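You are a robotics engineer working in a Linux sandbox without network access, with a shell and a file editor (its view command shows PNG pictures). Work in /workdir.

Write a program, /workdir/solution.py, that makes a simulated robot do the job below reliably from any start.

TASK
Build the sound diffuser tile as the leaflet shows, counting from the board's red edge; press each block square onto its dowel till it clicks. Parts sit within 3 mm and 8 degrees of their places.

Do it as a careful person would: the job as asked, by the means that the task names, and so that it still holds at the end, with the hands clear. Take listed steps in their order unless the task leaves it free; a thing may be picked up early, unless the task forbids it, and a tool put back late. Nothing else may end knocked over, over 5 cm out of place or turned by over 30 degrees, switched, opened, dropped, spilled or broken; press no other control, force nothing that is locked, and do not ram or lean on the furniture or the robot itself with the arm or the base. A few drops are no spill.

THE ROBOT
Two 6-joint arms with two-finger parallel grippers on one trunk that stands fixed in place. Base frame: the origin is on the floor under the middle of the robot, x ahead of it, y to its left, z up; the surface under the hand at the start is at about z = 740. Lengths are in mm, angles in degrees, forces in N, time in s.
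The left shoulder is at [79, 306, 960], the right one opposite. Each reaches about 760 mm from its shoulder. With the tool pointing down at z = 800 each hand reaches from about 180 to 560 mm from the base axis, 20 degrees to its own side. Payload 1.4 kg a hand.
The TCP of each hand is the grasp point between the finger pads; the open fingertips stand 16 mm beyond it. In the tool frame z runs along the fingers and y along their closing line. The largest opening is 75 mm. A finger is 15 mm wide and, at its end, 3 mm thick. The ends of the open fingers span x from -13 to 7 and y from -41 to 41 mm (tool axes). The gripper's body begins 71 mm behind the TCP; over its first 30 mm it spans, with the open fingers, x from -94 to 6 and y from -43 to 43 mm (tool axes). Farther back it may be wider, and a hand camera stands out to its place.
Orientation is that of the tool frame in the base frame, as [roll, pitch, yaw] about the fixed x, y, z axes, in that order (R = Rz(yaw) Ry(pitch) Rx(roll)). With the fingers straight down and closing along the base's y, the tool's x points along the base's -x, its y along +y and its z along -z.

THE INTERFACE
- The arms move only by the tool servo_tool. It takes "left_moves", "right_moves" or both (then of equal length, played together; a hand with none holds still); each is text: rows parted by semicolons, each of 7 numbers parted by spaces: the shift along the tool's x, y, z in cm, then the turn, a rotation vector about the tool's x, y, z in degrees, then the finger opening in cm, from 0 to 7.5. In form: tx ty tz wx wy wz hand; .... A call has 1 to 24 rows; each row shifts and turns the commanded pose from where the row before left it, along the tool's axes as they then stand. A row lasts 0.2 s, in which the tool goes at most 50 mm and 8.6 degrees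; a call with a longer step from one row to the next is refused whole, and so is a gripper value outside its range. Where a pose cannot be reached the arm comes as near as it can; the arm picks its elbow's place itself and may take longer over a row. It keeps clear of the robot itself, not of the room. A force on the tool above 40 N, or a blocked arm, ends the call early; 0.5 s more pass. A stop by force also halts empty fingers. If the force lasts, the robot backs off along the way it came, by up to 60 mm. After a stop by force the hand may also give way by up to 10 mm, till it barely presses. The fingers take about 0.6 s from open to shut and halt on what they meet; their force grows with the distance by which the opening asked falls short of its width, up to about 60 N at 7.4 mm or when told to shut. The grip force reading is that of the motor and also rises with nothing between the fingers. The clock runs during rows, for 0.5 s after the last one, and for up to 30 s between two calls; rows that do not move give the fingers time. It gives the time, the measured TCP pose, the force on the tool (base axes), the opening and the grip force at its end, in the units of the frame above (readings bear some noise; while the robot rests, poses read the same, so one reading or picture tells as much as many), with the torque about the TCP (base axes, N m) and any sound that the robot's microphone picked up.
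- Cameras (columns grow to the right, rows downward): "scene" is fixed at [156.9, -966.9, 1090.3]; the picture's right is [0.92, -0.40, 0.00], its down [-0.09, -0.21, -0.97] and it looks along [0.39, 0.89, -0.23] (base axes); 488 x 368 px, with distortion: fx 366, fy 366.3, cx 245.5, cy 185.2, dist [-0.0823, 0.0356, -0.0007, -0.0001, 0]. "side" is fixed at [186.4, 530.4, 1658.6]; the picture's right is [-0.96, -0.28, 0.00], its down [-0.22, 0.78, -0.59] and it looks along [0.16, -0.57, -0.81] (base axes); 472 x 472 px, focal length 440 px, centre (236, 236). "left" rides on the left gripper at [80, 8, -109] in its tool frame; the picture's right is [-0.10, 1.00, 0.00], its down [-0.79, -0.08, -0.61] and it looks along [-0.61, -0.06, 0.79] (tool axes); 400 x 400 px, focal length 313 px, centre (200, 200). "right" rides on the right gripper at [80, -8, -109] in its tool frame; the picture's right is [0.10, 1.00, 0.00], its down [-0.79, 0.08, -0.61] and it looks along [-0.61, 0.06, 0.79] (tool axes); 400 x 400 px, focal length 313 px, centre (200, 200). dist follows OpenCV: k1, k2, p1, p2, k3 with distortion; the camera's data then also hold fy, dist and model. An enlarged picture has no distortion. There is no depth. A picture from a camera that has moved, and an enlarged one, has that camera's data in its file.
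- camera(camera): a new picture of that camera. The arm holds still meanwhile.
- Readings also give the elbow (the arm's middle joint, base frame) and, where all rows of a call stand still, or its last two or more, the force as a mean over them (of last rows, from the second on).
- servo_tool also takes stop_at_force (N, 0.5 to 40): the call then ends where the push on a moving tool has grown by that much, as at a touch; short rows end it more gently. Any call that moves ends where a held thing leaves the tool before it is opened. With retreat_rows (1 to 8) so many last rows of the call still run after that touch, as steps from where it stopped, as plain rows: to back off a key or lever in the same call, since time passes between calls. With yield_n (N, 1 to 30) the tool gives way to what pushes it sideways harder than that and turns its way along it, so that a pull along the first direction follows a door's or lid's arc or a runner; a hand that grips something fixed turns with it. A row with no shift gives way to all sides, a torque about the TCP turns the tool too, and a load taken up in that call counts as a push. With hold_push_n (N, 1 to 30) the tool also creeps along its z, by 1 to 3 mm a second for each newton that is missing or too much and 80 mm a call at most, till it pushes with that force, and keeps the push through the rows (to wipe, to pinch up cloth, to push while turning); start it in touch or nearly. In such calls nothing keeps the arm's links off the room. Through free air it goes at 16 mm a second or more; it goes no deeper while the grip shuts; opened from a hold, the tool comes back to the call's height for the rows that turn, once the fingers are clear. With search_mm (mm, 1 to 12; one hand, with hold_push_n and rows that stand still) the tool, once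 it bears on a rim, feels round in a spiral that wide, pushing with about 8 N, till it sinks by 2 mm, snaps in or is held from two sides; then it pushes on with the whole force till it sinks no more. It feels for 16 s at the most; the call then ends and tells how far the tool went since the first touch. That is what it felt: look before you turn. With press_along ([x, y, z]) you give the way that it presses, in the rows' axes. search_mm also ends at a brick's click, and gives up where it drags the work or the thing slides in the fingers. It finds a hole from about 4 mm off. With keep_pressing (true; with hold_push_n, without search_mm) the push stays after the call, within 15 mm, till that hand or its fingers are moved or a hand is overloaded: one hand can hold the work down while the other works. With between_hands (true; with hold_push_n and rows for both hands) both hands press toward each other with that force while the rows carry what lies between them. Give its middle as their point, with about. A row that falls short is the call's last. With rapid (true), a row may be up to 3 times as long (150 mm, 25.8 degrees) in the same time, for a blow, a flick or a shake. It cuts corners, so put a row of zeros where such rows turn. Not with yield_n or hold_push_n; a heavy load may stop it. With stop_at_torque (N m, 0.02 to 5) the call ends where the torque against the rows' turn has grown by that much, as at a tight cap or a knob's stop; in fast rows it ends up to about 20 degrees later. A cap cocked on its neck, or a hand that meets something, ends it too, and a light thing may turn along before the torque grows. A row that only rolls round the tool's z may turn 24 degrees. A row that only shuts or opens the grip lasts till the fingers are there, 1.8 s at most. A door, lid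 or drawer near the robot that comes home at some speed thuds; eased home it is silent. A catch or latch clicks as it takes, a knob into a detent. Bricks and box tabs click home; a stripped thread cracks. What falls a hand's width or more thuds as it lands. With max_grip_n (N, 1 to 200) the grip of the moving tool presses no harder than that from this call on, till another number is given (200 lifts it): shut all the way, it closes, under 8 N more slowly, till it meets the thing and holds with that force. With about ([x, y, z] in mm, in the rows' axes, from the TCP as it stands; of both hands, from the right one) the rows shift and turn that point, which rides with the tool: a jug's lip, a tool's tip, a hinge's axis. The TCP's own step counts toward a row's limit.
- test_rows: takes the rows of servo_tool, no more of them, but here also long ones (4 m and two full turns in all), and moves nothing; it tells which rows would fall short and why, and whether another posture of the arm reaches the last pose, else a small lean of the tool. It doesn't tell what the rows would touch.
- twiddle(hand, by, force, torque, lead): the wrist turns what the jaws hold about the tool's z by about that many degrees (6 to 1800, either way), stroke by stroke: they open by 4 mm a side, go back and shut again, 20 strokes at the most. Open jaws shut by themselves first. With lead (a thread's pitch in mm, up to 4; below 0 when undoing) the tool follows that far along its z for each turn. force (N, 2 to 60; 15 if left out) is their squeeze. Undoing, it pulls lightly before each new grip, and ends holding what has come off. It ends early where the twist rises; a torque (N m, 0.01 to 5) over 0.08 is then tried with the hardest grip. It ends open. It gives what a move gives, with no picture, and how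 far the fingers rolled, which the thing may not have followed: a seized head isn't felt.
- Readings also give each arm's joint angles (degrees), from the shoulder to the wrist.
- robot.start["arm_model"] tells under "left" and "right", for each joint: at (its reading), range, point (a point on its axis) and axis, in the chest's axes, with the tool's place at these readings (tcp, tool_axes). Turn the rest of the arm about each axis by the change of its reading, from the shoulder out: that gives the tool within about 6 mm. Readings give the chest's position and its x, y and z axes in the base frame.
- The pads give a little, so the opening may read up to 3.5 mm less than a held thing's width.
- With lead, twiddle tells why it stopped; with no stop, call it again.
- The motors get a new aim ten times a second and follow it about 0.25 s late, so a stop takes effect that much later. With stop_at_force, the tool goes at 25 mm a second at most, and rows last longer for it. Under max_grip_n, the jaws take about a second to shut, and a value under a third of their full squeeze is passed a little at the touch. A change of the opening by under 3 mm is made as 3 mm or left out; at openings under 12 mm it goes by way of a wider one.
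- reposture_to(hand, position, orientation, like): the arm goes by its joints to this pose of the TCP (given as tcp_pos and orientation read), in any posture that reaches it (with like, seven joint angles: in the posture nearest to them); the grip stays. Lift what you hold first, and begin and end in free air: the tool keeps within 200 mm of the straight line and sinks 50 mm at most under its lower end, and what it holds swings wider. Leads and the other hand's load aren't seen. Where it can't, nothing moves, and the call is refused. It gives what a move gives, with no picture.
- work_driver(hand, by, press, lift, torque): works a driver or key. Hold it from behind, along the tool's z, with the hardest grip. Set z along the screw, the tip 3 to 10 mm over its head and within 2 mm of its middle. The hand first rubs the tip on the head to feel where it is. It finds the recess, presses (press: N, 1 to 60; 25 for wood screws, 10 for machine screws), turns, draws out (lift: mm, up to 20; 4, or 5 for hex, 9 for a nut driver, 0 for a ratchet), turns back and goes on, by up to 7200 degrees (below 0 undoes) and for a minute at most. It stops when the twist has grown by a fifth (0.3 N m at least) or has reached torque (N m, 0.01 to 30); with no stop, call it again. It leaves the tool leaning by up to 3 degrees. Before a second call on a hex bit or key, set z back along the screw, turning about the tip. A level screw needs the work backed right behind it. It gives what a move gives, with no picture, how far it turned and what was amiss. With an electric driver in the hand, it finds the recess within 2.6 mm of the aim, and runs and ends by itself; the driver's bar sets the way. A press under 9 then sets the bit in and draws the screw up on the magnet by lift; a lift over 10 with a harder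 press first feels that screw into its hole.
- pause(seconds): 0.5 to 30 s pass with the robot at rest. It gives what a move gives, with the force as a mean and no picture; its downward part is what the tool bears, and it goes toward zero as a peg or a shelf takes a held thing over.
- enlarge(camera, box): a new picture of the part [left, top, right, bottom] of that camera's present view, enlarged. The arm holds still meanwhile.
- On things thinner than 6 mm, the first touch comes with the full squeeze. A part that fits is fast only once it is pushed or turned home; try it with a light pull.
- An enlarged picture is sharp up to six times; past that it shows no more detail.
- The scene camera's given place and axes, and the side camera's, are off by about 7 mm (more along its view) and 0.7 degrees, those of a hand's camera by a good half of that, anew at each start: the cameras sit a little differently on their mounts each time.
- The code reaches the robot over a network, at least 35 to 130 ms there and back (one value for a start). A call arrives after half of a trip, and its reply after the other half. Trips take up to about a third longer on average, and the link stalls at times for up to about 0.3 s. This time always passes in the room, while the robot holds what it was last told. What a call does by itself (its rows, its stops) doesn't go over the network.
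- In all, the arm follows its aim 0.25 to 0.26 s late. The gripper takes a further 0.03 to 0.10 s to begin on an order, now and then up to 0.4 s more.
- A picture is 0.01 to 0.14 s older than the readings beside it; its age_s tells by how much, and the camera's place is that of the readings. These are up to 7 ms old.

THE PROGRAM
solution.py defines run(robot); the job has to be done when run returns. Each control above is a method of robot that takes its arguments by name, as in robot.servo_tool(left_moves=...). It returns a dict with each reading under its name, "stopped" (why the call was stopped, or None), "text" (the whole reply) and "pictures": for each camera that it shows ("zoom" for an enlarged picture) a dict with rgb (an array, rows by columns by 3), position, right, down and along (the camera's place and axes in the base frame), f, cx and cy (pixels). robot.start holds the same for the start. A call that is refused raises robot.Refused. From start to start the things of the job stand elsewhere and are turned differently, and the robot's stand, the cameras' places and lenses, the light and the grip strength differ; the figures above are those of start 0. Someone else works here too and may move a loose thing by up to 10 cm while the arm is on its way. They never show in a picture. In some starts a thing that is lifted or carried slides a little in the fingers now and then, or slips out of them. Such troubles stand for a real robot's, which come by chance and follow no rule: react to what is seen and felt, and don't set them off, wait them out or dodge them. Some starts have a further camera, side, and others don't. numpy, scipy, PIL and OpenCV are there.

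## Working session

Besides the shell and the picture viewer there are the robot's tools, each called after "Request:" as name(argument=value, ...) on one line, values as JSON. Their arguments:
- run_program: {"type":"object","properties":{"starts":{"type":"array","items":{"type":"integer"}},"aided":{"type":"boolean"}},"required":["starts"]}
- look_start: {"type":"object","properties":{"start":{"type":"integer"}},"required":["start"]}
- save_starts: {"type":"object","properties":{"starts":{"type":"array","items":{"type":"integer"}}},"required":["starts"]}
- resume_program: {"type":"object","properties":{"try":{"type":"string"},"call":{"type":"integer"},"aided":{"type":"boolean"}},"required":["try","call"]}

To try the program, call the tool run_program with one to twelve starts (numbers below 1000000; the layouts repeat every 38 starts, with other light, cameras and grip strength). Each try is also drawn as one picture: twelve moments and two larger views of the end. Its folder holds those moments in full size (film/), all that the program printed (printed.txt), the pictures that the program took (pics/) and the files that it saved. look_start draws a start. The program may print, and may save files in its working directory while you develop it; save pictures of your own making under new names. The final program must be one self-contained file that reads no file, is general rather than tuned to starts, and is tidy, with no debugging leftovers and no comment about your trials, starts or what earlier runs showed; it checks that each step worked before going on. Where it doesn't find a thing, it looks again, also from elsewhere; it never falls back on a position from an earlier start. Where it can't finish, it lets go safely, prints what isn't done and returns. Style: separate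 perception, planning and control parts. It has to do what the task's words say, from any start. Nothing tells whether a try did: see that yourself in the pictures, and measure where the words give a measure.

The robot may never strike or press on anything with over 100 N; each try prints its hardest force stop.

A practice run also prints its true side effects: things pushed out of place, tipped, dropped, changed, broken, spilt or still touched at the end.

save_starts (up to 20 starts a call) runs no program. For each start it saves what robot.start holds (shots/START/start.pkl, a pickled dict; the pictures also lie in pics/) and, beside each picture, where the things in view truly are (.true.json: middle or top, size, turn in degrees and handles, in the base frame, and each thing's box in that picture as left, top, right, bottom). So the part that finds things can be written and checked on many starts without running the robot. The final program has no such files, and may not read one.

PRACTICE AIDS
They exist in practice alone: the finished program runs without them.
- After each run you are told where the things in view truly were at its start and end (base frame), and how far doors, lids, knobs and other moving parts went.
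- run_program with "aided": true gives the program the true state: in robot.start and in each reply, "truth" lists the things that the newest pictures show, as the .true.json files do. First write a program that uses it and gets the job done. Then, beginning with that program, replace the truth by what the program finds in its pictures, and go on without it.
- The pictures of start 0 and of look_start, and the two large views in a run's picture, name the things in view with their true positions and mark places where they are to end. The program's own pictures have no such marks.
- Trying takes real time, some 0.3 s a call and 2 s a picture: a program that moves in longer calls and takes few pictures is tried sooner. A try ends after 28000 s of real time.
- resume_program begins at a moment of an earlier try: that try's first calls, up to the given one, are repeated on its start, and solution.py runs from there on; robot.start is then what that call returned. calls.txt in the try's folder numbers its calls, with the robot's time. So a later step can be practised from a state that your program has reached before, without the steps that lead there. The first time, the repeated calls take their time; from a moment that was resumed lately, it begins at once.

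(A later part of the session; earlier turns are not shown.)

```bash
cd /workdir && sed -n 330,860p solution.py
```

```text
        return seen[..., :2] / np.maximum(seen[..., 2:], 1.0) * self.focal + self.middle

    def sensitivity(self, points, normals):
        """Rows: pixels along the normal per motion of the point's body in the base frame."""
        seen = self.to_camera(points)
        slope = np.c_[normals, -np.sum(normals * seen[:, :2], axis=1) / seen[:, 2]]
        slope = slope * (self.focal / seen[:, 2:]) @ self.camera[:3, :3].T
        return np.c_[slope, np.cross(points, slope)]

    def rays(self, pixels):
        slopes = (pixels - self.middle) / self.focal
        return np.c_[slopes, np.ones(len(pixels))] @ self.camera[:3, :3].T

    def inside(self, pixels, border=0):
        return np.all((pixels >= border) & (pixels <= self.size - 1 - border), axis=-1)

    def at(self, image, pixels):
        index = np.clip(np.rint(pixels), 0, self.size - 1).astype(int)
        return image[index[..., 1], index[..., 0]]

    def shows(self, pixels):
        return self.inside(pixels) & self.at(self.free, pixels)

    def flatten(self, image, origin, across, down, shape):
        """The image as it lies on a plane: pixel (i, j) is at origin + j across + i down."""
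        lens = np.array([[self.focal, 0, self.middle[0]], [0, self.focal, self.middle[1]],
                         [0, 0, 1]])
        plane = np.array([across, down, origin - self.camera[:3, 3]], float).T
        warp = lens @ self.camera[:3, :3].T @ plane
        flat = cv2.warpPerspective(image.astype(np.float32), warp, (shape[1], shape[0]),
                                   flags=cv2.INTER_LINEAR | cv2.WARP_INVERSE_MAP)
        rows, columns = np.ogrid[:shape[0], :shape[1]]
        flat[warp[2, 0] * columns + warp[2, 1] * rows + warp[2, 2] < 10] = 0
        return flat

    def _gripper_mask(self):
        pieces = [box_corners((101, 150, 40)) + (-44, 0, -81)]
        for sign in (-1, 1):
            sections = [finger_corners(sign, self.opening, s) for s in FINGER_SECTIONS]
            pieces += [np.r_[a, b] for a, b in zip(sections, sections[1:])]
        mask = np.zeros(self.rgb.shape[:2], np.uint8)
        for piece in pieces:
            pixels = np.rint(self.project(transform(self.tool, piece))).astype(np.int32)
            cv2.fillConvexPoly(mask, cv2.convexHull(pixels), 1)
        return mask

    def _platform_mask(self):
        front, _, top = PLATFORM[0][:3, 3] + PLATFORM[1] / 2 + 3 - self.camera[:3, 3]
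        rays = self.rays(np.indices(self.size).T.reshape(-1, 2))
        return ((top < 0) & (top * rays[:, 0] > front * rays[:, 2])).reshape(self.free.shape)

    def _white_balance(self, tint, light, gripper):
        """The camera's tint on colourless things: first the gripper's, then the table's."""
        if self.arm.neutral is None:
            core = cv2.erode(gripper, np.ones((31, 31), np.uint8)) > 0
            self.arm.neutral = np.median(tint[core], axis=0)
        bright = self.free & (light > 0.5 * np.percentile(light[self.free], 80))
        tints = tint[bright & (self.rgb.max(axis=2) < 250)][::5]
        neutral = self.arm.neutral
        for _ in range(4):
            near = tints[np.linalg.norm(tints - neutral, axis=1) < 0.1]
            if len(near) < 400:
                return self.arm.neutral
            neutral = near.mean(axis=0)
        self.arm.neutral = 0.7 * self.arm.neutral + 0.3 * neutral
        return neutral

    def _sort_colours(self, gripper):
        smooth = cv2.GaussianBlur(self.rgb, (0, 0), 0.8)
        logs, light = np.log(smooth + 6) + 0.2 * (smooth / 255) ** 4, smooth.mean(axis=2)
        tint = logs[..., :2] - logs[..., 1:]
        tint = tint - self._white_balance(tint, light, gripper)
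        reddish, yellowish = tint[..., 0], tint[..., 1]
        light = light / max(np.percentile(light[self.free], 85), 1.0)
        purple = ramp(0.5 * reddish - yellowish, 0.3, 0.5) * ramp(yellowish, -0.1, -0.25)
        red = ramp(reddish - 0.5 * yellowish, 0.55, 0.8) * (1 - purple)
        rest = 1 - purple - red
        deep = rest * ramp(yellowish + reddish, 0.7, 0.9)
        orange = deep * ramp(reddish - 0.3 * yellowish, 0.17, 0.27)
        beige = (rest - deep) * ramp(yellowish + 0.3 * reddish, 0.11, 0.19)
        grey = (rest - deep - beige) * ramp(light, 0.62, 0.42)
        pale = rest - deep - beige - grey
        brown = beige * ramp(light, 0.5, 0.38)  # may also be orange in shade, or grey mirroring wood
        rusty = brown * ramp(reddish - 0.7 * yellowish, 0.05, 0.15)
        salmon = (beige - brown) * ramp(reddish - 0.7 * yellowish, 0.12, 0.19)  # orange in glare
        return np.dstack([beige - salmon, orange + rusty + salmon, purple, grey + brown - rusty, red,
                          deep - orange, pale]).astype(np.float32)


def line_marks(view, start, end, outward, colour, form):
    """Evenly spaced points of a straight edge, to be looked for in the picture."""
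    pixels = np.clip(view.project(np.array([start, end])), -400, 800)
    count = int(np.clip(np.linalg.norm(pixels[1] - pixels[0]) / 7, 2, 36))
    shares = 0.04 + 0.92 * (np.arange(count)[:, None] + 0.5) / count
    return Marks(start + shares * (end - start), np.tile(unit(end - start), (count, 1)),
                 np.tile(outward, (count, 1)), np.full(count, colour), np.full(count, form),
                 np.full(count, 0.9 * np.linalg.norm(end - start) / count))


def join_marks(parts):
    return Marks(*(np.concatenate(field) for field in zip(*parts)))


class Body:
    """A box-shaped thing. Its pose is kept relative to its carrier: the board, a hand or none."""
    colour = PALE
    own_colours = ()
    mirroring = GRAZING

    def __init__(self, size, local):
        self.size, self.local = np.array(size, float), local
        self.carrier = None
        self.slot = None

    def pose(self, tool=None):
        if self.carrier is None:
            return self.local
        return (tool if isinstance(self.carrier, ArmModel) else self.carrier.local) @ self.local

    def box_marks(self, view, skip=()):
        """The box's edges that face the camera."""
        pose, half = self.pose(view.tool), self.size / 2
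        eye = transform(inverse(pose), view.camera[:3, 3])
        faces = [sign * axis for axis in np.eye(3) for sign in (-1, 1)]
        parts = []
        for first, second in itertools.combinations(faces, 2):
            if first @ second or tuple(first + second) in skip:
                continue
            middle, reach = (first + second) * half, (1 - abs(first + second)) * half
            sight = unit(eye - middle)
            low, high = sorted((first @ sight, second @ sight))
            if high > 0.03 and not 0 < low < 0.1:
                ends = transform(pose, [middle - reach, middle + reach])
                form = CREASE if low > 0 else OUTLINE if high > self.mirroring else SHEEN
                parts.append(line_marks(view, *ends, pose[:3, :3] @ unit(middle), self.colour, form))
        return parts

    def marks(self, view):
        return self.box_marks(view)


class Block(Body):
    """A block; its hole is in the face at -z."""

    def __init__(self, kind, local):
        super().__init__((BLOCK_WIDTH, BLOCK_WIDTH, BLOCK_HEIGHTS[kind]), local)
        self.kind, self.colour = kind, COLOURS.index(kind)
        self.own_colours = (self.colour,)
        self.cell = None
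        self.tumbled = False  # if so, its hole may prove to be at the other end
        self.hole_evidence = 0.05 * local[2, 2]
        self.detours = 0

    @property
    def mirroring(self):
        """In the hand's shade, the sheen outweighs a dark colour at steeper angles too."""
        return 0.6 if self.colour == PURPLE and isinstance(self.carrier, ArmModel) else GRAZING

    @property
    def upright(self):
        """Whether it stands on the table with its hole down."""
        return self.local[2, 2] > 0.98 and self.local[2, 3] - self.size[2] / 2 < TABLE_Z + 10

    def __repr__(self):
        return f"{self.kind} block"


class Board(Body):
    colour = BEIGE
    own_colours = (BEIGE, RED, DOWEL)

    def __init__(self, local):
        super().__init__(BOARD_SIZE, local)
        self.dowels = list(CELLS)

    def seat(self, cell, kind):
        """The pose of a block that is home on the cell's dowel."""
        return self.local @ make_pose(cell_point(cell, BLOCK_HEIGHTS[kind] / 2))

    def marks(self, view):
        half, _, top = self.size / 2
        axes = self.local[:3, :3]

        def line(start, end, outward, colour, form):
            ends = transform(self.local, [(*start, top), (*end, top)])
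            return line_marks(view, *ends, axes @ (*outward, 0), colour, form)

        parts = self.box_marks(view, skip=[(0, 1, 1)])
        for y, sign in ((half, 1), (half - RED_WIDTH, -1)):
            parts.append(line((-half, y), (half, y), (0, sign), RED, OUTLINE))
        for at in PITCH * np.arange(-2, 3):
            parts.append(line((at, -2 * PITCH), (at, 2 * PITCH), (1, 0), BEIGE, THIN_LINE))
            parts.append(line((-2 * PITCH, at), (2 * PITCH, at), (0, 1), BEIGE, THIN_LINE))
        turns = np.radians([0, 45, 90, 135, 180, 225, 270, 315])
        heights = DOWEL_HEIGHT * np.array([1, 1, 0.5, 0, 0, 0, 0.5, 1])
        for cell in self.dowels:
            foot = transform(self.local, cell_point(cell))
            away = foot - view.camera[:3, 3]
            angles = np.arctan2(away[1], away[0]) + turns
            outward = np.c_[np.cos(angles), np.sin(angles), np.zeros(8)]
            parts.append(Marks(foot + DOWEL_RADIUS * outward + np.outer(heights, (0, 0, 1)),
                               outward[:, [1, 0, 2]] * (-1, 1, 0), outward, np.full(8, DOWEL),
                               np.full(8, OUTLINE), np.full(8, 2.0)))
        return parts


class Leaflet(Body):
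    def __init__(self, local):
        super().__init__(LEAFLET_SIZE, local)

    def plan_points(self, points):
        """Where points (x, y) of the board are drawn in the leaflet's view from above."""
        flat = np.asarray(points)[:, :2] * PLAN_SCALE + PLAN_MIDDLE
        return transform(self.local, np.c_[flat, np.full(len(flat), self.size[2] / 2)])

    def marks(self, view):
        h = BOARD_SIZE[0] / 2
        r = h - RED_WIDTH
        edges = (((-h, h), (h, h), (0, 1), RED), ((-h, r), (h, r), (0, -1), RED),
                 ((-h, -h), (h, -h), (0, -1), BEIGE), ((-h, -h), (-h, r), (-1, 0), BEIGE),
                 ((h, -h), (h, r), (1, 0), BEIGE))
        return [line_marks(view, *self.plan_points([start, end]),
                           self.local[:3, :2] @ outward, colour, OUTLINE)
                for start, end, outward, colour in edges]


def finger_marks(view):
    """The outline of the open fingers, which tells how the camera sits on the tool."""
    parts = []
    for sign in (-1, 1):
        tip, waist, hip, root = (finger_corners(sign, view.opening, s) for s in FINGER_SECTIONS[:4])
        edges = ((tip[1], waist[1], (0, sign, 0)), (waist[1], root[1], (0, sign, 0)),
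                 (tip[3], waist[3], (0, -sign, 0)), (waist[3], hip[3], (0, -sign, 0)),
                 (tip[0], tip[1], (0, 0, 1)))
        parts += [line_marks(view, *transform(view.tool, [start, end]),
                             view.tool[:3, :3] @ outward, GREY, OUTLINE)
                  for start, end, outward in edges]
    return parts


def cast(view, bodies, pixels):
    """For each pixel, the index of the nearest body seen there (or -1), its depth and the sine
    of the angle at which the ray meets it."""
    rays = view.rays(pixels)
    nearest, depth = np.full(len(pixels), -1), np.full(len(pixels), np.inf)
    facing = np.zeros(len(pixels))
    for index, body in enumerate(bodies):
        pose = body.pose(view.tool)
        corners = view.project(transform(pose, box_corners(body.size)))
        near = np.flatnonzero(np.all((pixels >= corners.min(axis=0))
                                     & (pixels <= corners.max(axis=0)), axis=1))
        eye = transform(inverse(pose), view.camera[:3, 3])
        way = rays[near] @ pose[:3, :3] + 1e-12
        a, b = (-body.size / 2 - eye) / way, (body.size / 2 - eye) / way
        enter, leave = np.minimum(a, b).max(axis=1), np.maximum(a, b).min(axis=1)
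        hit = (enter < leave) & (enter > 0) & (enter < depth[near])
        nearest[near[hit]], depth[near[hit]] = index, enter[hit]
        facing[near[hit]] = np.max(abs(unit(way)) * (np.minimum(a, b) == enter[:, None]), axis=1)[hit]
    return Hits(nearest, depth, facing)


def render(view, bodies, stride=2):
    """The hits of the whole picture, as grids of every stride-th pixel."""
    columns, rows = np.meshgrid(*(np.arange(0, n, stride) for n in view.size))
    hits = cast(view, bodies, np.c_[columns.ravel(), rows.ravel()].astype(float))
    return Hits(*(field.reshape(rows.shape) for field in hits))


class EdgeMatch:
    """The bodies' unhidden edge points, each paired with the edge found near it in a picture."""
    STEP, FLANK = 0.5, 2.0  # pixels
    REACH = 14.0  # pixels; beyond this, one grid line or dowel could be taken for the next

    def __init__(self, view, bodies, fitted, fingers):
        groups = [(bodies.index(body), body.marks(view)) for body in fitted]
        groups += [(-1, finger_marks(view))] if fingers else []
        marks = join_marks([part for _, parts in groups for part in parts])
        owner = np.concatenate([np.full(len(part.point), index)
                                for index, parts in groups for part in parts])
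        pixel = view.project(marks.point)
        along = view.project(marks.point + 0.1 * marks.along) - pixel
        normal = unit(along)[:, ::-1] * (1, -1)
        outward = view.project(marks.point + 0.1 * marks.outward) - pixel
        normal *= np.where(np.sum(normal * outward, axis=1) < 0, -1, 1)[:, None]
        half = np.minimum(5 * np.linalg.norm(along, axis=1) * marks.length, 4.0)
        along = unit(along) * half[:, None]
        depth = view.to_camera(marks.point)[:, 2]
        keep = view.inside(pixel, 5) & (depth > 25)
        for probe in (along, -along, -2.5 * normal, 2.5 * normal):
            other, other_depth, _ = cast(view, bodies, pixel + probe)
            keep &= (owner < 0) | (view.at(view.free, pixel + probe)
                                   & ((other == owner) | (other_depth > depth - 3)))
        behind = np.array([body.colour for body in bodies] + [-1])[other]
        self.contrast = ((marks.form == OUTLINE) & (behind != marks.colour))[keep]
        self.view, self.owner, self.point = view, owner[keep], marks.point[keep]
        self.pixel, self.normal, self.along = pixel[keep], normal[keep], along[keep]
        self.colour, self.form = marks.colour[keep], marks.form[keep]
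        self.slack = np.hypot(1.0, 0.35 * view.focal / depth[keep])  # pixels
        self.found, self.weight = self.pixel, np.zeros(len(self.pixel))

    def search(self, reach):
        """Find each point's edge within reach pixels along its normal."""
        flank = int(self.FLANK / self.STEP)
        count = int(np.ceil(reach.max() / self.STEP)) + flank
        offsets = self.STEP * np.arange(-count, count + 1)
        line = self.pixel[:, None] + offsets[:, None] * self.normal[:, None]
        profile = np.mean([cv2.remap(self.view.rgb, np.float32(line + share * self.along[:, None]),
                                     None, cv2.INTER_LINEAR, borderMode=cv2.BORDER_REPLICATE)
                           for share in np.linspace(-1, 1, 7)], axis=0)
        profile = cv2.GaussianBlur(profile, (7, 1), 1.1)
        light = profile.mean(axis=2)
        level = cv2.blur(light, (13, 1)) + 25
        signal = np.dstack([light, 2 * (profile[..., :2] - profile[..., 1:])])
        step = np.linalg.norm(np.gradient(signal, self.STEP, axis=1), axis=2) / level
        groove = (np.minimum(np.roll(light, 3, 1), np.roll(light, -3, 1)) - light) / level
        ridge = (np.roll(light, 3, 1) + np.roll(light, -3, 1) - 2 * light) / level
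        strength = np.where((self.form == THIN_LINE)[:, None], ridge, step)
        index = np.clip(np.rint(line), 0, self.view.size - 1).astype(int)
        own = self.view.colours[index[..., 1], index[..., 0], self.colour[:, None]]
        within, beyond = np.roll(own, flank, 1), np.roll(own, -flank, 1)
        fits = within * np.where(self.contrast[:, None], 1 - 0.7 * beyond, 0.5 + 0.5 * beyond)
        fits = np.maximum(fits, 0.3 * (self.form == SHEEN)[:, None])
        before, after = np.roll(strength, 1, 1), np.roll(strength, -1, 1)
        peak = (strength >= before) & (strength > after) & (strength > 0.012)
        peak &= (abs(offsets) <= reach[:, None]) & ((self.form != THIN_LINE)[:, None] | (groove > 0))
        quality = peak * fits * abs(strength) / (abs(strength) + 0.05)
        best = np.argmax(quality * np.exp(-0.7 * (offsets / reach[:, None]) ** 2), axis=1)
        pick = np.arange(len(best)), best
        curve = np.minimum(before[pick] - 2 * strength[pick] + after[pick], -1e-9)
        fine = np.clip(0.5 * (before[pick] - after[pick]) / curve, -0.5, 0.5)
        self.found = self.pixel + (offsets[best] + self.STEP * fine)[:, None] * self.normal
        self.weight = np.where(quality[pick] > 0.08, quality[pick], 0.0)

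    def misses(self):
        return np.sum((self.found - self.view.project(self.point)) * self.normal, axis=1)


class Sighting(namedtuple("Sighting", "area colour marks edges")):
    """What a picture says of a body: the pixels where it should show, the share of them in
    its colour, the edge points in view and the share of them that lie on an edge."""

    @property
    def quality(self):
        return self.colour * self.edges

    @property
    def good(self):
        return self.marks >= 8 and self.edges > 0.55 and self.colour + self.edges > 1.35

    @property
    def bad(self):
        return self.area > 900 and self.colour + (self.edges if self.marks >= 8 else self.colour) < 0.9

    @property
    def doubtful(self):
        return self.bad or (self.marks >= 16 and not self.good)


UNSEEN = Sighting(0, 0.0, 0, 0.0)


def pooled(sightings):
    """Several sightings, taken as one."""
    area, colour, marks, edges = np.array([UNSEEN, *sightings]).T
    return Sighting(area.sum(), area @ colour / max(area.sum(), 1),
                    marks.sum(), marks @ edges / max(marks.sum(), 1))


def tile_sighting(board, sightings):
    """The sighting of the board together with the blocks on it."""
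    return pooled(sighting for body, sighting in sightings.items() if board in (body, body.carrier))


class Scene:
    """The things and both arms' errors, estimated together by an iterated Kalman filter."""
    SLOTS = 22
    EDGE_NOISE = 0.7  # pixels

    def __init__(self, start):
        self.arms = {side: ArmModel(side, start) for side in SIDES}
        self.clear()

    def clear(self):
        for arm in self.arms.values():
            arm.errors = np.zeros_like(arm.errors)
        self.bodies = []
        self.board = self.leaflet = self.plan = None
        self.covariance = block_diag(*(arm.prior_covariance() for arm in self.arms.values()),
                                     np.zeros((6 * self.SLOTS, 6 * self.SLOTS)))

    @property
    def blocks(self):
        return [body for body in self.bodies if isinstance(body, Block)]

    @property
    def loose(self):
        return [block for block in self.blocks if block.carrier is None]

    @property
    def resting(self):
        return [block for block in self.blocks if not isinstance(block.carrier, ArmModel)]

    @property
    def complete(self):
        """Whether the place of every block is known."""
        return bool(self.plan) and len(self.blocks) >= len(self.plan)

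    def load(self, arm):
        return next((block for block in self.blocks if block.carrier is arm), None)

    @staticmethod
    def _index(thing):
        if isinstance(thing, ArmModel):
            return np.arange(24) + (0 if thing.side == "left" else 24)
        return np.arange(6) + 48 + 6 * thing.slot

    def add(self, body):
        body.slot = min(set(range(self.SLOTS)) - {other.slot for other in self.bodies})
        self.bodies.append(body)

    def remove(self, body):
        self._fade(self._index(body), 0.0)
        self.bodies.remove(body)

    def assign(self, body, carrier, local):
        """Give the body a new carrier and pose, unrelated to the old ones."""
        body.carrier, body.local = carrier, local
        self._fade(self._index(body), 0.0)

    def _fade(self, index, share):
        self.covariance[index] *= share
        self.covariance[:, index] *= share

    def doubt(self, body, deviations):
        """Allow for a motion of the body, given along and about its own axes."""
        index = self._index(body)
        self.covariance[index, index] += deviations ** 2

    def doubt_slide(self, body, mm, degrees):
        """Allow for the body's having slid and turned on a level surface."""
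        index = self._index(body)
        axes = np.kron(np.eye(2), body.pose()[:3, :3].T) * spread([mm, mm, 0], [0, 0, degrees])
        self.covariance[np.ix_(index, index)] += axes @ axes.T

    def _renew_play(self, view):
        """The joints' play changes from one picture to the next."""
        index, kept = self._index(view.arm)[ArmModel.PLAY], 0.5
        self._fade(index, kept)
        view.arm.errors[ArmModel.PLAY] *= kept
        self.covariance[index, index] += (1 - kept ** 2) * ArmModel.PRIOR[ArmModel.PLAY] ** 2

    def snapshot(self):
        return (self.covariance.copy(), [(arm, arm.errors.copy()) for arm in self.arms.values()],
                [(body, body.local) for body in self.bodies])

    def restore(self, snapshot):
        covariance, arms, bodies = snapshot
        self.covariance, self.bodies = covariance.copy(), [body for body, _ in bodies]
        for arm, errors in arms:
            arm.errors = errors.copy()
        for body, local in bodies:
            body.local = local

    def present(self, view):
        """The bodies that may show in the view."""
        bodies = []
        for body in self.bodies:
            if body.carrier is view.arm or not isinstance(body.carrier, ArmModel):
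                corners = transform(body.pose(view.tool), box_corners(body.size))
                pixels = view.project(corners)
                if (np.all(pixels.max(axis=0) > 0) and np.all(pixels.min(axis=0) < view.size)
                        and view.to_camera(corners)[:, 2].max() > 30):
                    bodies.append(body)
        return bodies

    def _rows(self, view, bodies, owners, slopes):
        """How points of the bodies move in the picture with each number of the state."""
        tool, camera = view.arm.error_motions(view.joints)
        rows = np.zeros((len(slopes), len(self.covariance)))
        rows[:, self._index(view.arm)] = -slopes @ camera
        for owner in np.unique(owners):
            own = np.flatnonzero(owners == owner)
            carrier = view.arm
            if owner >= 0:
                body, carrier = bodies[owner], bodies[owner].carrier
                rows[np.ix_(own, self._index(body))] = slopes[own] @ adjoint(body.pose(view.tool))
            if carrier is not None:
                motions = tool if carrier is view.arm else adjoint(carrier.pose())
                rows[np.ix_(own, self._index(carrier))] += slopes[own] @ motions
        return rows

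    def _apply(self, snapshot, change):
        _, arms, bodies = snapshot
        for arm, errors in arms:
            arm.errors = errors + change[self._index(arm)]
        for body, local in bodies:
            body.local = local @ from_step(change[self._index(body)])

    def align(self, view, body, seen):
        """Shift the state, as a start for a fit, till the body shows where the pose seen does."""
        corners = np.repeat(box_corners(body.size), 2, axis=0)
        normals = np.tile(np.eye(2), (8, 1))
        pixels, prior = view.project(transform(seen, corners)), self.snapshot()
        change = np.zeros(len(self.covariance))
        for _ in range(4):
            points = transform(body.pose(view.tool), corners)
            rows = self._rows(view, [body], np.zeros(16, int), view.sensitivity(points, normals))
            misses = np.sum((pixels - view.project(points)) * normals, axis=1) + rows @ change
            spreads = rows @ self.covariance @ rows.T + 9 * np.eye(16)
            change = self.covariance @ rows.T @ np.linalg.solve(spreads, misses)
            self._apply(prior, change)
            view.place()

    def fit(self, view, ignore=(), fingers=False):
        """Bring the state into line with the edges in the view; returns each body's sighting."""
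        self._renew_play(view)
        view.place()
        prior, covariance = self.snapshot(), self.covariance
        bodies = self.present(view)
        fitted = [body for body in bodies if body not in ignore]
        if not fitted and not fingers:
            return self._sightings(view, bodies, None)
        change, limit = np.zeros(len(covariance)), EdgeMatch.REACH
        gain = identity = np.eye(len(covariance))
        for _ in range(6):
            match = EdgeMatch(view, bodies, fitted, fingers)
            if not len(match.point):
                break
            rows = self._rows(view, bodies, match.owner, view.sensitivity(match.point, match.normal))
            reach = np.minimum(3 * np.sqrt(np.sum(rows @ covariance * rows, axis=1) + 1), limit)
            last, limit = limit <= 2, max(2.0, 0.55 * reach.max())
```

```bash
cd /workdir && sed -n 860,1275p solution.py
```

```text
            last, limit = limit <= 2, max(2.0, 0.55 * reach.max())
            reach = np.maximum(reach, 2 * match.slack)
            match.search(reach)
            misses = match.misses() + rows @ change
            for scale in (0.5, 0.3, 0.2):
                weight = match.weight / (1 + ((misses - rows @ change) / (scale * reach)) ** 2) ** 2
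                weighted = rows.T * weight / (self.EDGE_NOISE * match.slack) ** 2
                gain = identity + covariance @ (weighted @ rows)
                change = np.linalg.solve(gain, covariance @ (weighted @ misses))
            self._apply(prior, change)
            view.place()
            match.weight[abs(misses - rows @ change) > match.slack] = 0
            if last:
                break
        covariance = np.linalg.solve(gain, covariance)
        self.covariance = (covariance + covariance.T) / 2
        return self._sightings(view, bodies, match)

    @staticmethod
    def _sightings(view, bodies, match):
        stride = 3
        labels, _, facing = render(view, bodies, stride)
        labels[~view.free[::stride, ::stride] | (facing < GRAZING)] = -1
        colours = view.colours[::stride, ::stride]
        sightings = {}
        for index, body in enumerate(bodies):
            own = colours[labels == index][:, list(body.own_colours)].sum(axis=1)
            hits = match.weight[match.owner == index] > 0 if match else []
            share = 1.0 if not body.own_colours else float(own.mean()) if len(own) else 0.0
            sightings[body] = Sighting(len(own) * stride ** 2, share, len(hits),
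                                       float(np.mean(hits)) if len(hits) else 0.0)
        return sightings

    def observe(self, view, fingers=False):
        """Fit the view; things that don't match get a wider search and are else left out."""
        for block in self.blocks:
            if block.carrier is None:
                self.doubt_slide(block, 0.15, 0.3)
        before = self.snapshot()
        sightings = self.fit(view, fingers=fingers)
        odd = [body for body, sighting in sightings.items() if sighting.doubtful]
        if not odd:
            return sightings
        self.restore(before)
        for body in odd:
            self._widen(body)
        wider = self.fit(view, fingers=fingers)
        failed = [body for body in odd if not wider.get(body, UNSEEN).good]
        if not failed:
            return wider
        self.restore(before)
        for body in set(odd) - set(failed):
            self._widen(body)
        final = self.fit(view, ignore=failed, fingers=fingers)
        return {**final, **{body: sightings[body] for body in failed}}

    def _widen(self, body):
        if isinstance(body.carrier, ArmModel):
            self.doubt(body, spread(4.0, 6.0))
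        elif body.carrier is None:
            self.doubt_slide(body, 5.0, 8.0 if isinstance(body, Block) else 2.0)
        else:
            self.doubt_slide(body, 0.5, 2.0)


WORK_ORIGIN, WORK_SPAN = np.array([120.0, -620.0]), np.array([800.0, 1240.0])
NEAREST_X = 172.0  # of a block in front of the robot's platform
FARTHEST = 745.0  # from an arm's foot, of a block that it might reach


def flatten_level(view, image, height, scale):
    """The image as it lies on a level plane over the work area: rows along y, columns along x."""
    shape = (int(WORK_SPAN[1] / scale), int(WORK_SPAN[0] / scale))
    return view.flatten(image, np.r_[WORK_ORIGIN, height], (scale, 0, 0), (0, scale, 0), shape)


def turned_grid(radius, scale, yaw):
    """The coordinates of a square template's pixels in axes turned by yaw."""
    ticks = scale * np.arange(-int(radius / scale), int(radius / scale) + 1)
    x, y = np.meshgrid(ticks, ticks)
    return x * np.cos(yaw) + y * np.sin(yaw), y * np.cos(yaw) - x * np.sin(yaw)


def correlate(image, template):
    return cv2.filter2D(image, -1, template.astype(np.float32), borderType=cv2.BORDER_CONSTANT)


def best_spot(score, scale):
    _, value, _, spot = cv2.minMaxLoc(score)
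    return value, scale * np.array(spot, float)


def cover(view, gain, corners):
    """For each set of corners, the sum of a half-size layer over their outline in the view."""
    outlines = np.int32(8 * np.clip(view.project(corners), -1000, 1000))
    return np.array([np.vdot(gain, cv2.fillConvexPoly(0 * gain, cv2.convexHull(outline), 1, shift=4))
                     for outline in outlines])


def best_cover(poses, deviations, probes):
    """The pose near these at which a body's outlines cover the most gain, found by a narrowing
    random search. Each probe is a view, a layer of gains for it and corners on the body."""
    random, count = np.random.default_rng(0), 250
    probes = [(view, np.float32(gain * view.free)[::2, ::2].copy(), points) for view, gain, points in probes]
    for narrowing in 0.85 ** np.arange(18):
        steps = narrowing * deviations * random.normal(size=(count, 6))
        poses = np.r_[poses, random.choice(poses, count) @ np.array([from_step(step) for step in steps])]
        scores = sum(cover(view, gain, points @ poses[:, :3, :3].swapaxes(1, 2) + poses[:, None, :3, 3])
                     for view, gain, points in probes)
        poses = poses[np.argsort(-scores)[:12]]
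    return poses[0]


def find_board(view):
    """The pose at which the board seems to be, by its wooden square and red edge, or None."""
    scale, half, colours = 4.0, BOARD_SIZE[0] / 2, np.moveaxis(view.colours, 2, 0)
    wood, red = colours[BEIGE] + colours[RED], colours[RED]
    tile = wood + 0.7 * (colours[ORANGE] + colours[PURPLE]) + 0.3 * colours[GREY] - colours[PALE]
    layers = (0.7 * tile, -0.3 * wood, 0.4 * red)
    flat = [flatten_level(view, layer * view.free, TABLE_Z + BOARD_SIZE[2], scale) for layer in layers]
    best = (0.4, None)
    for yaw in np.radians(np.arange(0, 360, 4)):
        x, y = turned_grid(160, scale, yaw)
        edge = np.maximum(abs(x), abs(y))
        parts = (edge < half, (edge >= half) & (edge < half + 12), (edge < half) & (y > half - RED_WIDTH))
        value, spot = best_spot(sum(correlate(image, part / part.sum())
                                    for image, part in zip(flat, parts)), scale)
        if value > best[0]:
            middle = np.r_[WORK_ORIGIN + spot, TABLE_Z + BOARD_SIZE[2] / 2]
            best = (value, make_pose(middle, rot_z(yaw)))
    if best[1] is None:
        return None
    strip = box_corners((2 * half, RED_WIDTH, 0)) + (0, half - RED_WIDTH / 2, BOARD_SIZE[2] / 2)
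    whole = 1.3 * (wood + colours[DOWEL]) - 0.7 * colours[PALE] - 0.3
    return best_cover([best[1]], spread([10, 10, 20], [6, 6, 4]),
                      [(view, whole, box_corners(BOARD_SIZE)), (view, 3 * red - 1, strip)])


def match_board(scene, view):
    """Fit a view of the board, which may show far from where it is expected; returns whether
    it then matches. If it doesn't, the scene stays as it was."""
    before = scene.snapshot()
    best = (0.62, before)
    for search in (False, True):
        scene.restore(before)
        view.place()
        seen = find_board(view) if search else None
        if seen is not None:
            scene.align(view, scene.board, seen)
        sighting = tile_sighting(scene.board, scene.fit(view, fingers=view.opening > 70))
        if sighting.marks > 100 and sighting.quality > best[0]:
            best = (sighting.quality, scene.snapshot())
        if best[0] > 0.8:
            break
    scene.restore(best[1])
    view.place()
    return best[1] is not before


def find_leaflet(views, board):
    """The pose of the leaflet behind the board, from the outline of its plan, or None."""
    scale, half, shape = 2.5, BOARD_SIZE[0] / 2, (64, 360)
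    x, y = (values / PLAN_SCALE for values in turned_grid(66, scale, 0.0))
    edge = np.maximum(abs(x), abs(y))
    strip = (edge < half) & (y > half - RED_WIDTH)
    templates = (strip, (edge < half) & (edge > 2 * PITCH) & ~strip,
                 (edge > half + 4) & (edge < half + 18) & (y < half))
    layers = [np.dstack([view.colours[..., [RED, BEIGE, PALE]], np.ones(view.free.shape)])
              * view.free[..., None] for view in views]
    best = (0.55, None)
    for gap, yaw in itertools.product(np.arange(90, 240, 6), np.radians([-10, 0, 10])):
        axes = rot_z(yaw - np.pi / 2) @ rot_x(np.pi / 2 - LEAFLET_LEAN)
        origin = np.r_[board.local[:2, 3] + (gap, 0), TABLE_Z] - axes[:, 0] * scale * shape[1] / 2
        total = sum(view.flatten(layer, origin, scale * axes[:, 0], scale * axes[:, 1], shape)
                    for view, layer in zip(views, layers))
        score = sum(correlate(total[..., i] / np.maximum(total[..., 3], 2), part / part.sum())
                    for i, part in enumerate(templates)) / 3
        value, spot = best_spot(score, scale)
        if value > best[0]:
            middle = origin + axes @ np.r_[spot - PLAN_MIDDLE, -LEAFLET_SIZE[2] / 2]
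            best = (value, make_pose(middle, axes))
    return best[1]


def in_sight(scene, view, points, body):
    """Which of a body's points lie in the picture and aren't hidden by other things."""
    pixels = view.project(points)
    depth = cast(view, [other for other in scene.present(view) if other is not body], pixels).depth
    return view.shows(pixels) & (depth > view.to_camera(points)[:, 2])


def colours_at(scene, views, points, body):
    """The mean colour shares at points of a body, over the views that show them, or None."""
    seen = np.concatenate([view.at(view.colours, view.project(points))[in_sight(scene, view, points, body)]
                           for view in views])
    return seen.mean(axis=0) if len(seen) >= len(points) else None


def find_dowels(scene, views):
    """The cells of the board that have a dowel, or None if that isn't plain for some cell."""
    dowels = []
    for cell in CELLS:
        points = transform(scene.board.local, [cell_point(cell, z) for z in (4, 6, 8)])
        shares = colours_at(scene, views, points, scene.board)
        if shares is None or 0.12 < shares[DOWEL] + shares[ORANGE] < 0.45:
            return None
        if shares[DOWEL] + shares[ORANGE] > 0.12:
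            dowels.append(cell)
    return dowels


def read_plan(scene, views, least):
    """The kind of block that the leaflet shows on each dowel, or None if for some dowel no colour
    has that least share."""
    patch = np.array(list(itertools.product((-10, 0, 10), (-10, 0, 10), (0,))))
    plan = {}
    for cell in scene.board.dowels:
        points = scene.leaflet.plan_points(cell_point(cell) + patch)
        shares = colours_at(scene, views, points, scene.leaflet)
        if shares is None:
            return None
        votes = shares[[BEIGE, ORANGE, PURPLE, GREY]] + (0, 0, 0, shares[PALE])
        if votes.max() < least:
            return None
        plan[cell] = COLOURS[int(np.argmax(votes))]
    return plan


def leftovers(scene, view, colour):
    """Two layers of the view: what no known thing explains, and what of that has this colour."""
    bodies = scene.present(view)
    labels = cv2.resize(np.float32(render(view, bodies).body), tuple(map(int, view.size)),
                        interpolation=cv2.INTER_NEAREST).astype(int)
    explained = np.zeros(labels.shape)
    for index, body in enumerate(bodies):
        if body is not scene.board or body.colour == colour:
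            own = view.colours[..., list(body.own_colours)].sum(axis=2) if body.own_colours else 1
            explained += (labels == index) * ramp(own, 0.1, 0.5)
    unknown = view.free * (1 - explained)
    return unknown, unknown * ramp(view.colours[..., colour], 0.1, 0.5)


def best_places(scene, score, scale, least, most):
    """The highest peaks of a score over the work area, within reach: (index, place) each."""
    places = WORK_ORIGIN + scale * np.dstack(np.indices(score.shape)[::-1])
    score = score * (places[..., 0] > NEAREST_X) * np.any(
        [np.linalg.norm(places - arm.foot[:2, 3], axis=2) < FARTHEST for arm in scene.arms.values()], axis=0)
    peaks = []
    while len(peaks) < most and score.max() >= least:
        spot = cv2.minMaxLoc(score)[3]
        peaks.append((spot[::-1], places[spot[::-1]]))
        cv2.circle(score, spot, int(30 / scale), 0, -1)
    return peaks


def standing_guesses(scene, layers, kind):
    """Poses at which a block that stands on the table would explain left-over pixels."""
    scale, height = 2.0, BLOCK_HEIGHTS[kind]
    votes = seen = 0
    for view, (unknown, tinted) in layers.items():
        top = flatten_level(view, np.dstack([tinted, unknown]), TABLE_Z + height, scale)
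        below = np.maximum(*(flatten_level(view, unknown - tinted, TABLE_Z + share * height, scale)
                             for share in (0.15, 0.55)))
        votes, seen = votes + top[..., 0] * (1 - 0.6 * below), seen + top[..., 1]
    footprint = np.float32(votes / np.maximum(seen, 1)) ** 2
    yaws, scores = np.radians(np.arange(0, 90, 10)), []
    for yaw in yaws:
        edge = np.abs(turned_grid(BLOCK_WIDTH / 2 + 22, scale, yaw)).max(axis=0) - BLOCK_WIDTH / 2
        face, rim = edge < -1, (edge > 1) & (edge < 8)
        scores.append(correlate(footprint, face / face.sum() - rim / rim.sum()))
    turns = yaws[np.argmax(scores, axis=0)]
    return [make_pose(np.r_[place, TABLE_Z + height / 2], rot_z(turns[index]))
            for index, place in best_places(scene, np.max(scores, axis=0), scale, 0.2, 8)]


def fallen_guesses(scene, layers, kind):
    """Poses at which a block that lies or leans anyhow would explain left-over pixels."""
    scale, levels, scores = 4.0, TABLE_Z + np.arange(20, 150, 15), []
    for level in levels:
        flat = sum(flatten_level(view, np.dstack(pair), level, scale) for view, pair in layers.items())
        scores.append(cv2.blur((flat[..., 1] / (flat[..., 0] + 0.5)) ** 3, (9, 9)))
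    heights = levels[np.argmax(scores, axis=0)]
    corners, guesses = box_corners((BLOCK_WIDTH, BLOCK_WIDTH, BLOCK_HEIGHTS[kind])), []
    for index, place in best_places(scene, np.max(scores, axis=0), scale, 0.15, 3):
        middle = np.r_[place, heights[index]]
        views = sorted((view for view in layers if view.shows(view.project(middle))),
                       key=lambda view: np.linalg.norm(view.camera[:3, 3] - middle))[:5]
        poses = [make_pose(middle, turn) for turn in Rotation.random(400, random_state=0).as_matrix()]
        probes = [(view, 2.3 * layers[view][1] - layers[view][0] - 0.05, corners) for view in views]
        if probes:
            guesses.append(best_cover(poses, spread(6.0, 16.0), probes))
    return guesses


def try_block(scene, views, block):
    """Fit a supposed block to the views; returns how well it matches, 0 to 1. Nothing else
    in the scene changes."""
    before, cameras = scene.snapshot(), [(view.tool, view.camera) for view in views]
    scene.add(block)
    scene.doubt_slide(block, 5.0, 8.0)
    scene.doubt(block, block.tumbled * spread(3.0, 6.0))
    corners = transform(block.local, 0.7 * box_corners(block.size))
    worth = {view: np.sum(in_sight(scene, view, corners, block))
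             / np.linalg.norm((view.camera[:3, 3] - corners[0]) * (1, 1, 0.6)) for view in views}
    best = [view for view in sorted(views, key=worth.get, reverse=True)[:4] if worth[view]]
    sightings = [scene.fit(view).get(block, UNSEEN) for view in best]
    scene.restore(before)
    for view, poses in zip(views, cameras):
        view.tool, view.camera = poses
    return sum(s.marks * s.colour * s.edges for s in sightings) / (sum(s.marks for s in sightings) + 12)


def best_block(scene, views, kind, guess, tumbled):
    """The block that matches the views best near a guessed pose, and how well it does."""
    best = (0.0, None)
    for turn in np.radians([0, 0, 30, -30]):
        block = Block(kind, guess @ make_pose(rotation=rot_z(turn)))
        block.tumbled = tumbled
        quality = try_block(scene, views, block)
        if quality > best[0]:
            best, guess = (quality, block), block.local
        if not 0.15 < best[0] < 0.7:
            break
    return best


def find_blocks(scene, views, ghosts=(), tumbled=False):
    """Add to the scene the blocks seen in the views, as many as the plan needs, but none at the
    places of ghosts. The plainest come first: they explain what hides the others. Unless they
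    may have tumbled, they stand on the table."""
    wanted = Counter(scene.plan.values())
    for least, kind in itertools.product((0.62, 0.56, 0.5), reversed(BLOCK_HEIGHTS)):
        missing = wanted[kind] - sum(block.kind == kind for block in scene.blocks)
        if missing <= 0 or not views:
            continue
        layers = {view: leftovers(scene, view, COLOURS.index(kind)) for view in views}
        guesses = standing_guesses(scene, layers, kind)
        guesses += fallen_guesses(scene, layers, kind) if tumbled else []
        found = [best_block(scene, views, kind, guess, tumbled) for guess in guesses]
        for quality, block in sorted(found, key=lambda entry: -entry[0]):
            taken = [other.pose()[:3, 3] for other in scene.resting] + list(ghosts)
            if quality > least and missing and all(
                    np.linalg.norm(place - block.local[:3, 3]) > 28 for place in taken):
                scene.add(block)
                scene.doubt_slide(block, 2.0, 3.0)
                missing -= 1
                if tumbled:
                    scene.doubt(block, spread(1.5, 3.0))
                    find_hole(scene, views, block)


def hole_evidence(scene, view, block):
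    """How strongly the view speaks for the block's hole being at its -z end, or (below 0) against."""
    angles = np.radians(np.arange(0, 360, 30))
    eye = transform(inverse(block.local), view.camera[:3, 3])
    end = np.array([0, 0, np.sign(eye[2]) * block.size[2] / 2])
    circle = np.c_[np.cos(angles), np.sin(angles), 0 * angles]
    points = transform(block.local, np.concatenate([end + radius * circle for radius in (1.2, 2.8, 9, 12)]))
    facing = abs(unit(eye - end)[2])
    if facing < GRAZING or not in_sight(scene, view, points, block).all():
        return 0.0
    middle, around = np.split(view.at(view.rgb, view.project(points)).mean(axis=1), 2)
    middle, darkest, usual = np.percentile(middle, 30), *np.percentile(around, (10, 50))
    plain = 1 if middle > 0.9 * usual else -1 if middle < 0.85 * darkest else 0
    return plain * np.sign(end[2]) * facing * (200 / np.linalg.norm(eye)) ** 2


def find_hole(scene, views, block):
    """Turn a tumbled block end over end if its hole isn't where it was thought to be; returns
    whether that was so."""
    block.hole_evidence += sum(hole_evidence(scene, view, block) for view in views)
    if block.hole_evidence >= 0:
        return False
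    scene.assign(block, None, block.local @ make_pose(rotation=rot_x(np.pi)))
    scene.doubt(block, spread(1.5, 3.0))
    block.hole_evidence *= -1
    return True


def find_load(scene, view):
    """Search for the held block, which may have slid and swung between the fingers; returns its
    pose in the tool frame if that is plainly another than before, else None."""
    block, before, stride = scene.load(view.arm), scene.snapshot(), 4
    held, others = block.local, [body for body in scene.present(view) if body is not block]
    behind = render(view, others, stride)
    colours = view.colours[::stride, ::stride]
    alike = np.array([body.colour == block.colour for body in others] + [False])[behind.body]
    gain = np.minimum(2 * colours[..., block.colour] + colours[..., TAKEN_FOR[block.colour]] - 1, ~alike)
    gain *= view.free[::stride, ::stride] / 5

    def covered(local):
        block.local = local
        return gain[render(view, [block], stride).depth < behind.depth].sum()

    def refined(local, doubt):
        scene.assign(block, view.arm, local)
        scene.doubt(block, doubt)
        sighting = scene.fit(view, ignore=others).get(block, UNSEEN)
        result = covered(block.local) + 2 * sighting.marks * (2 * sighting.edges - 1), block.local
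        scene.restore(before)
        return result

    down = -view.tool[2, :3] * (1, 0, 1)
    guesses = [make_pose(GRIP_POINT, rot_y(np.radians(swing))) @ shifted(held, slide * down - GRIP_POINT)
               for slide, swing in itertools.product(range(-8, 36, 4), range(-35, 36, 5))]
    guesses = sorted(guesses, key=covered, reverse=True)[:10]
    score, local = max((refined(guess, spread(3.0, 4.0)) for guess in guesses), key=lambda match: match[0])
    better = score - refined(held, spread(0.3, 0.5))[0]
    return local if better > 28 and displacement(block, held, local) > 2 else None


# ======================================================================================
# Planning
# ======================================================================================

OPENING, WIDE_OPENING = 53.0, 65.0
```

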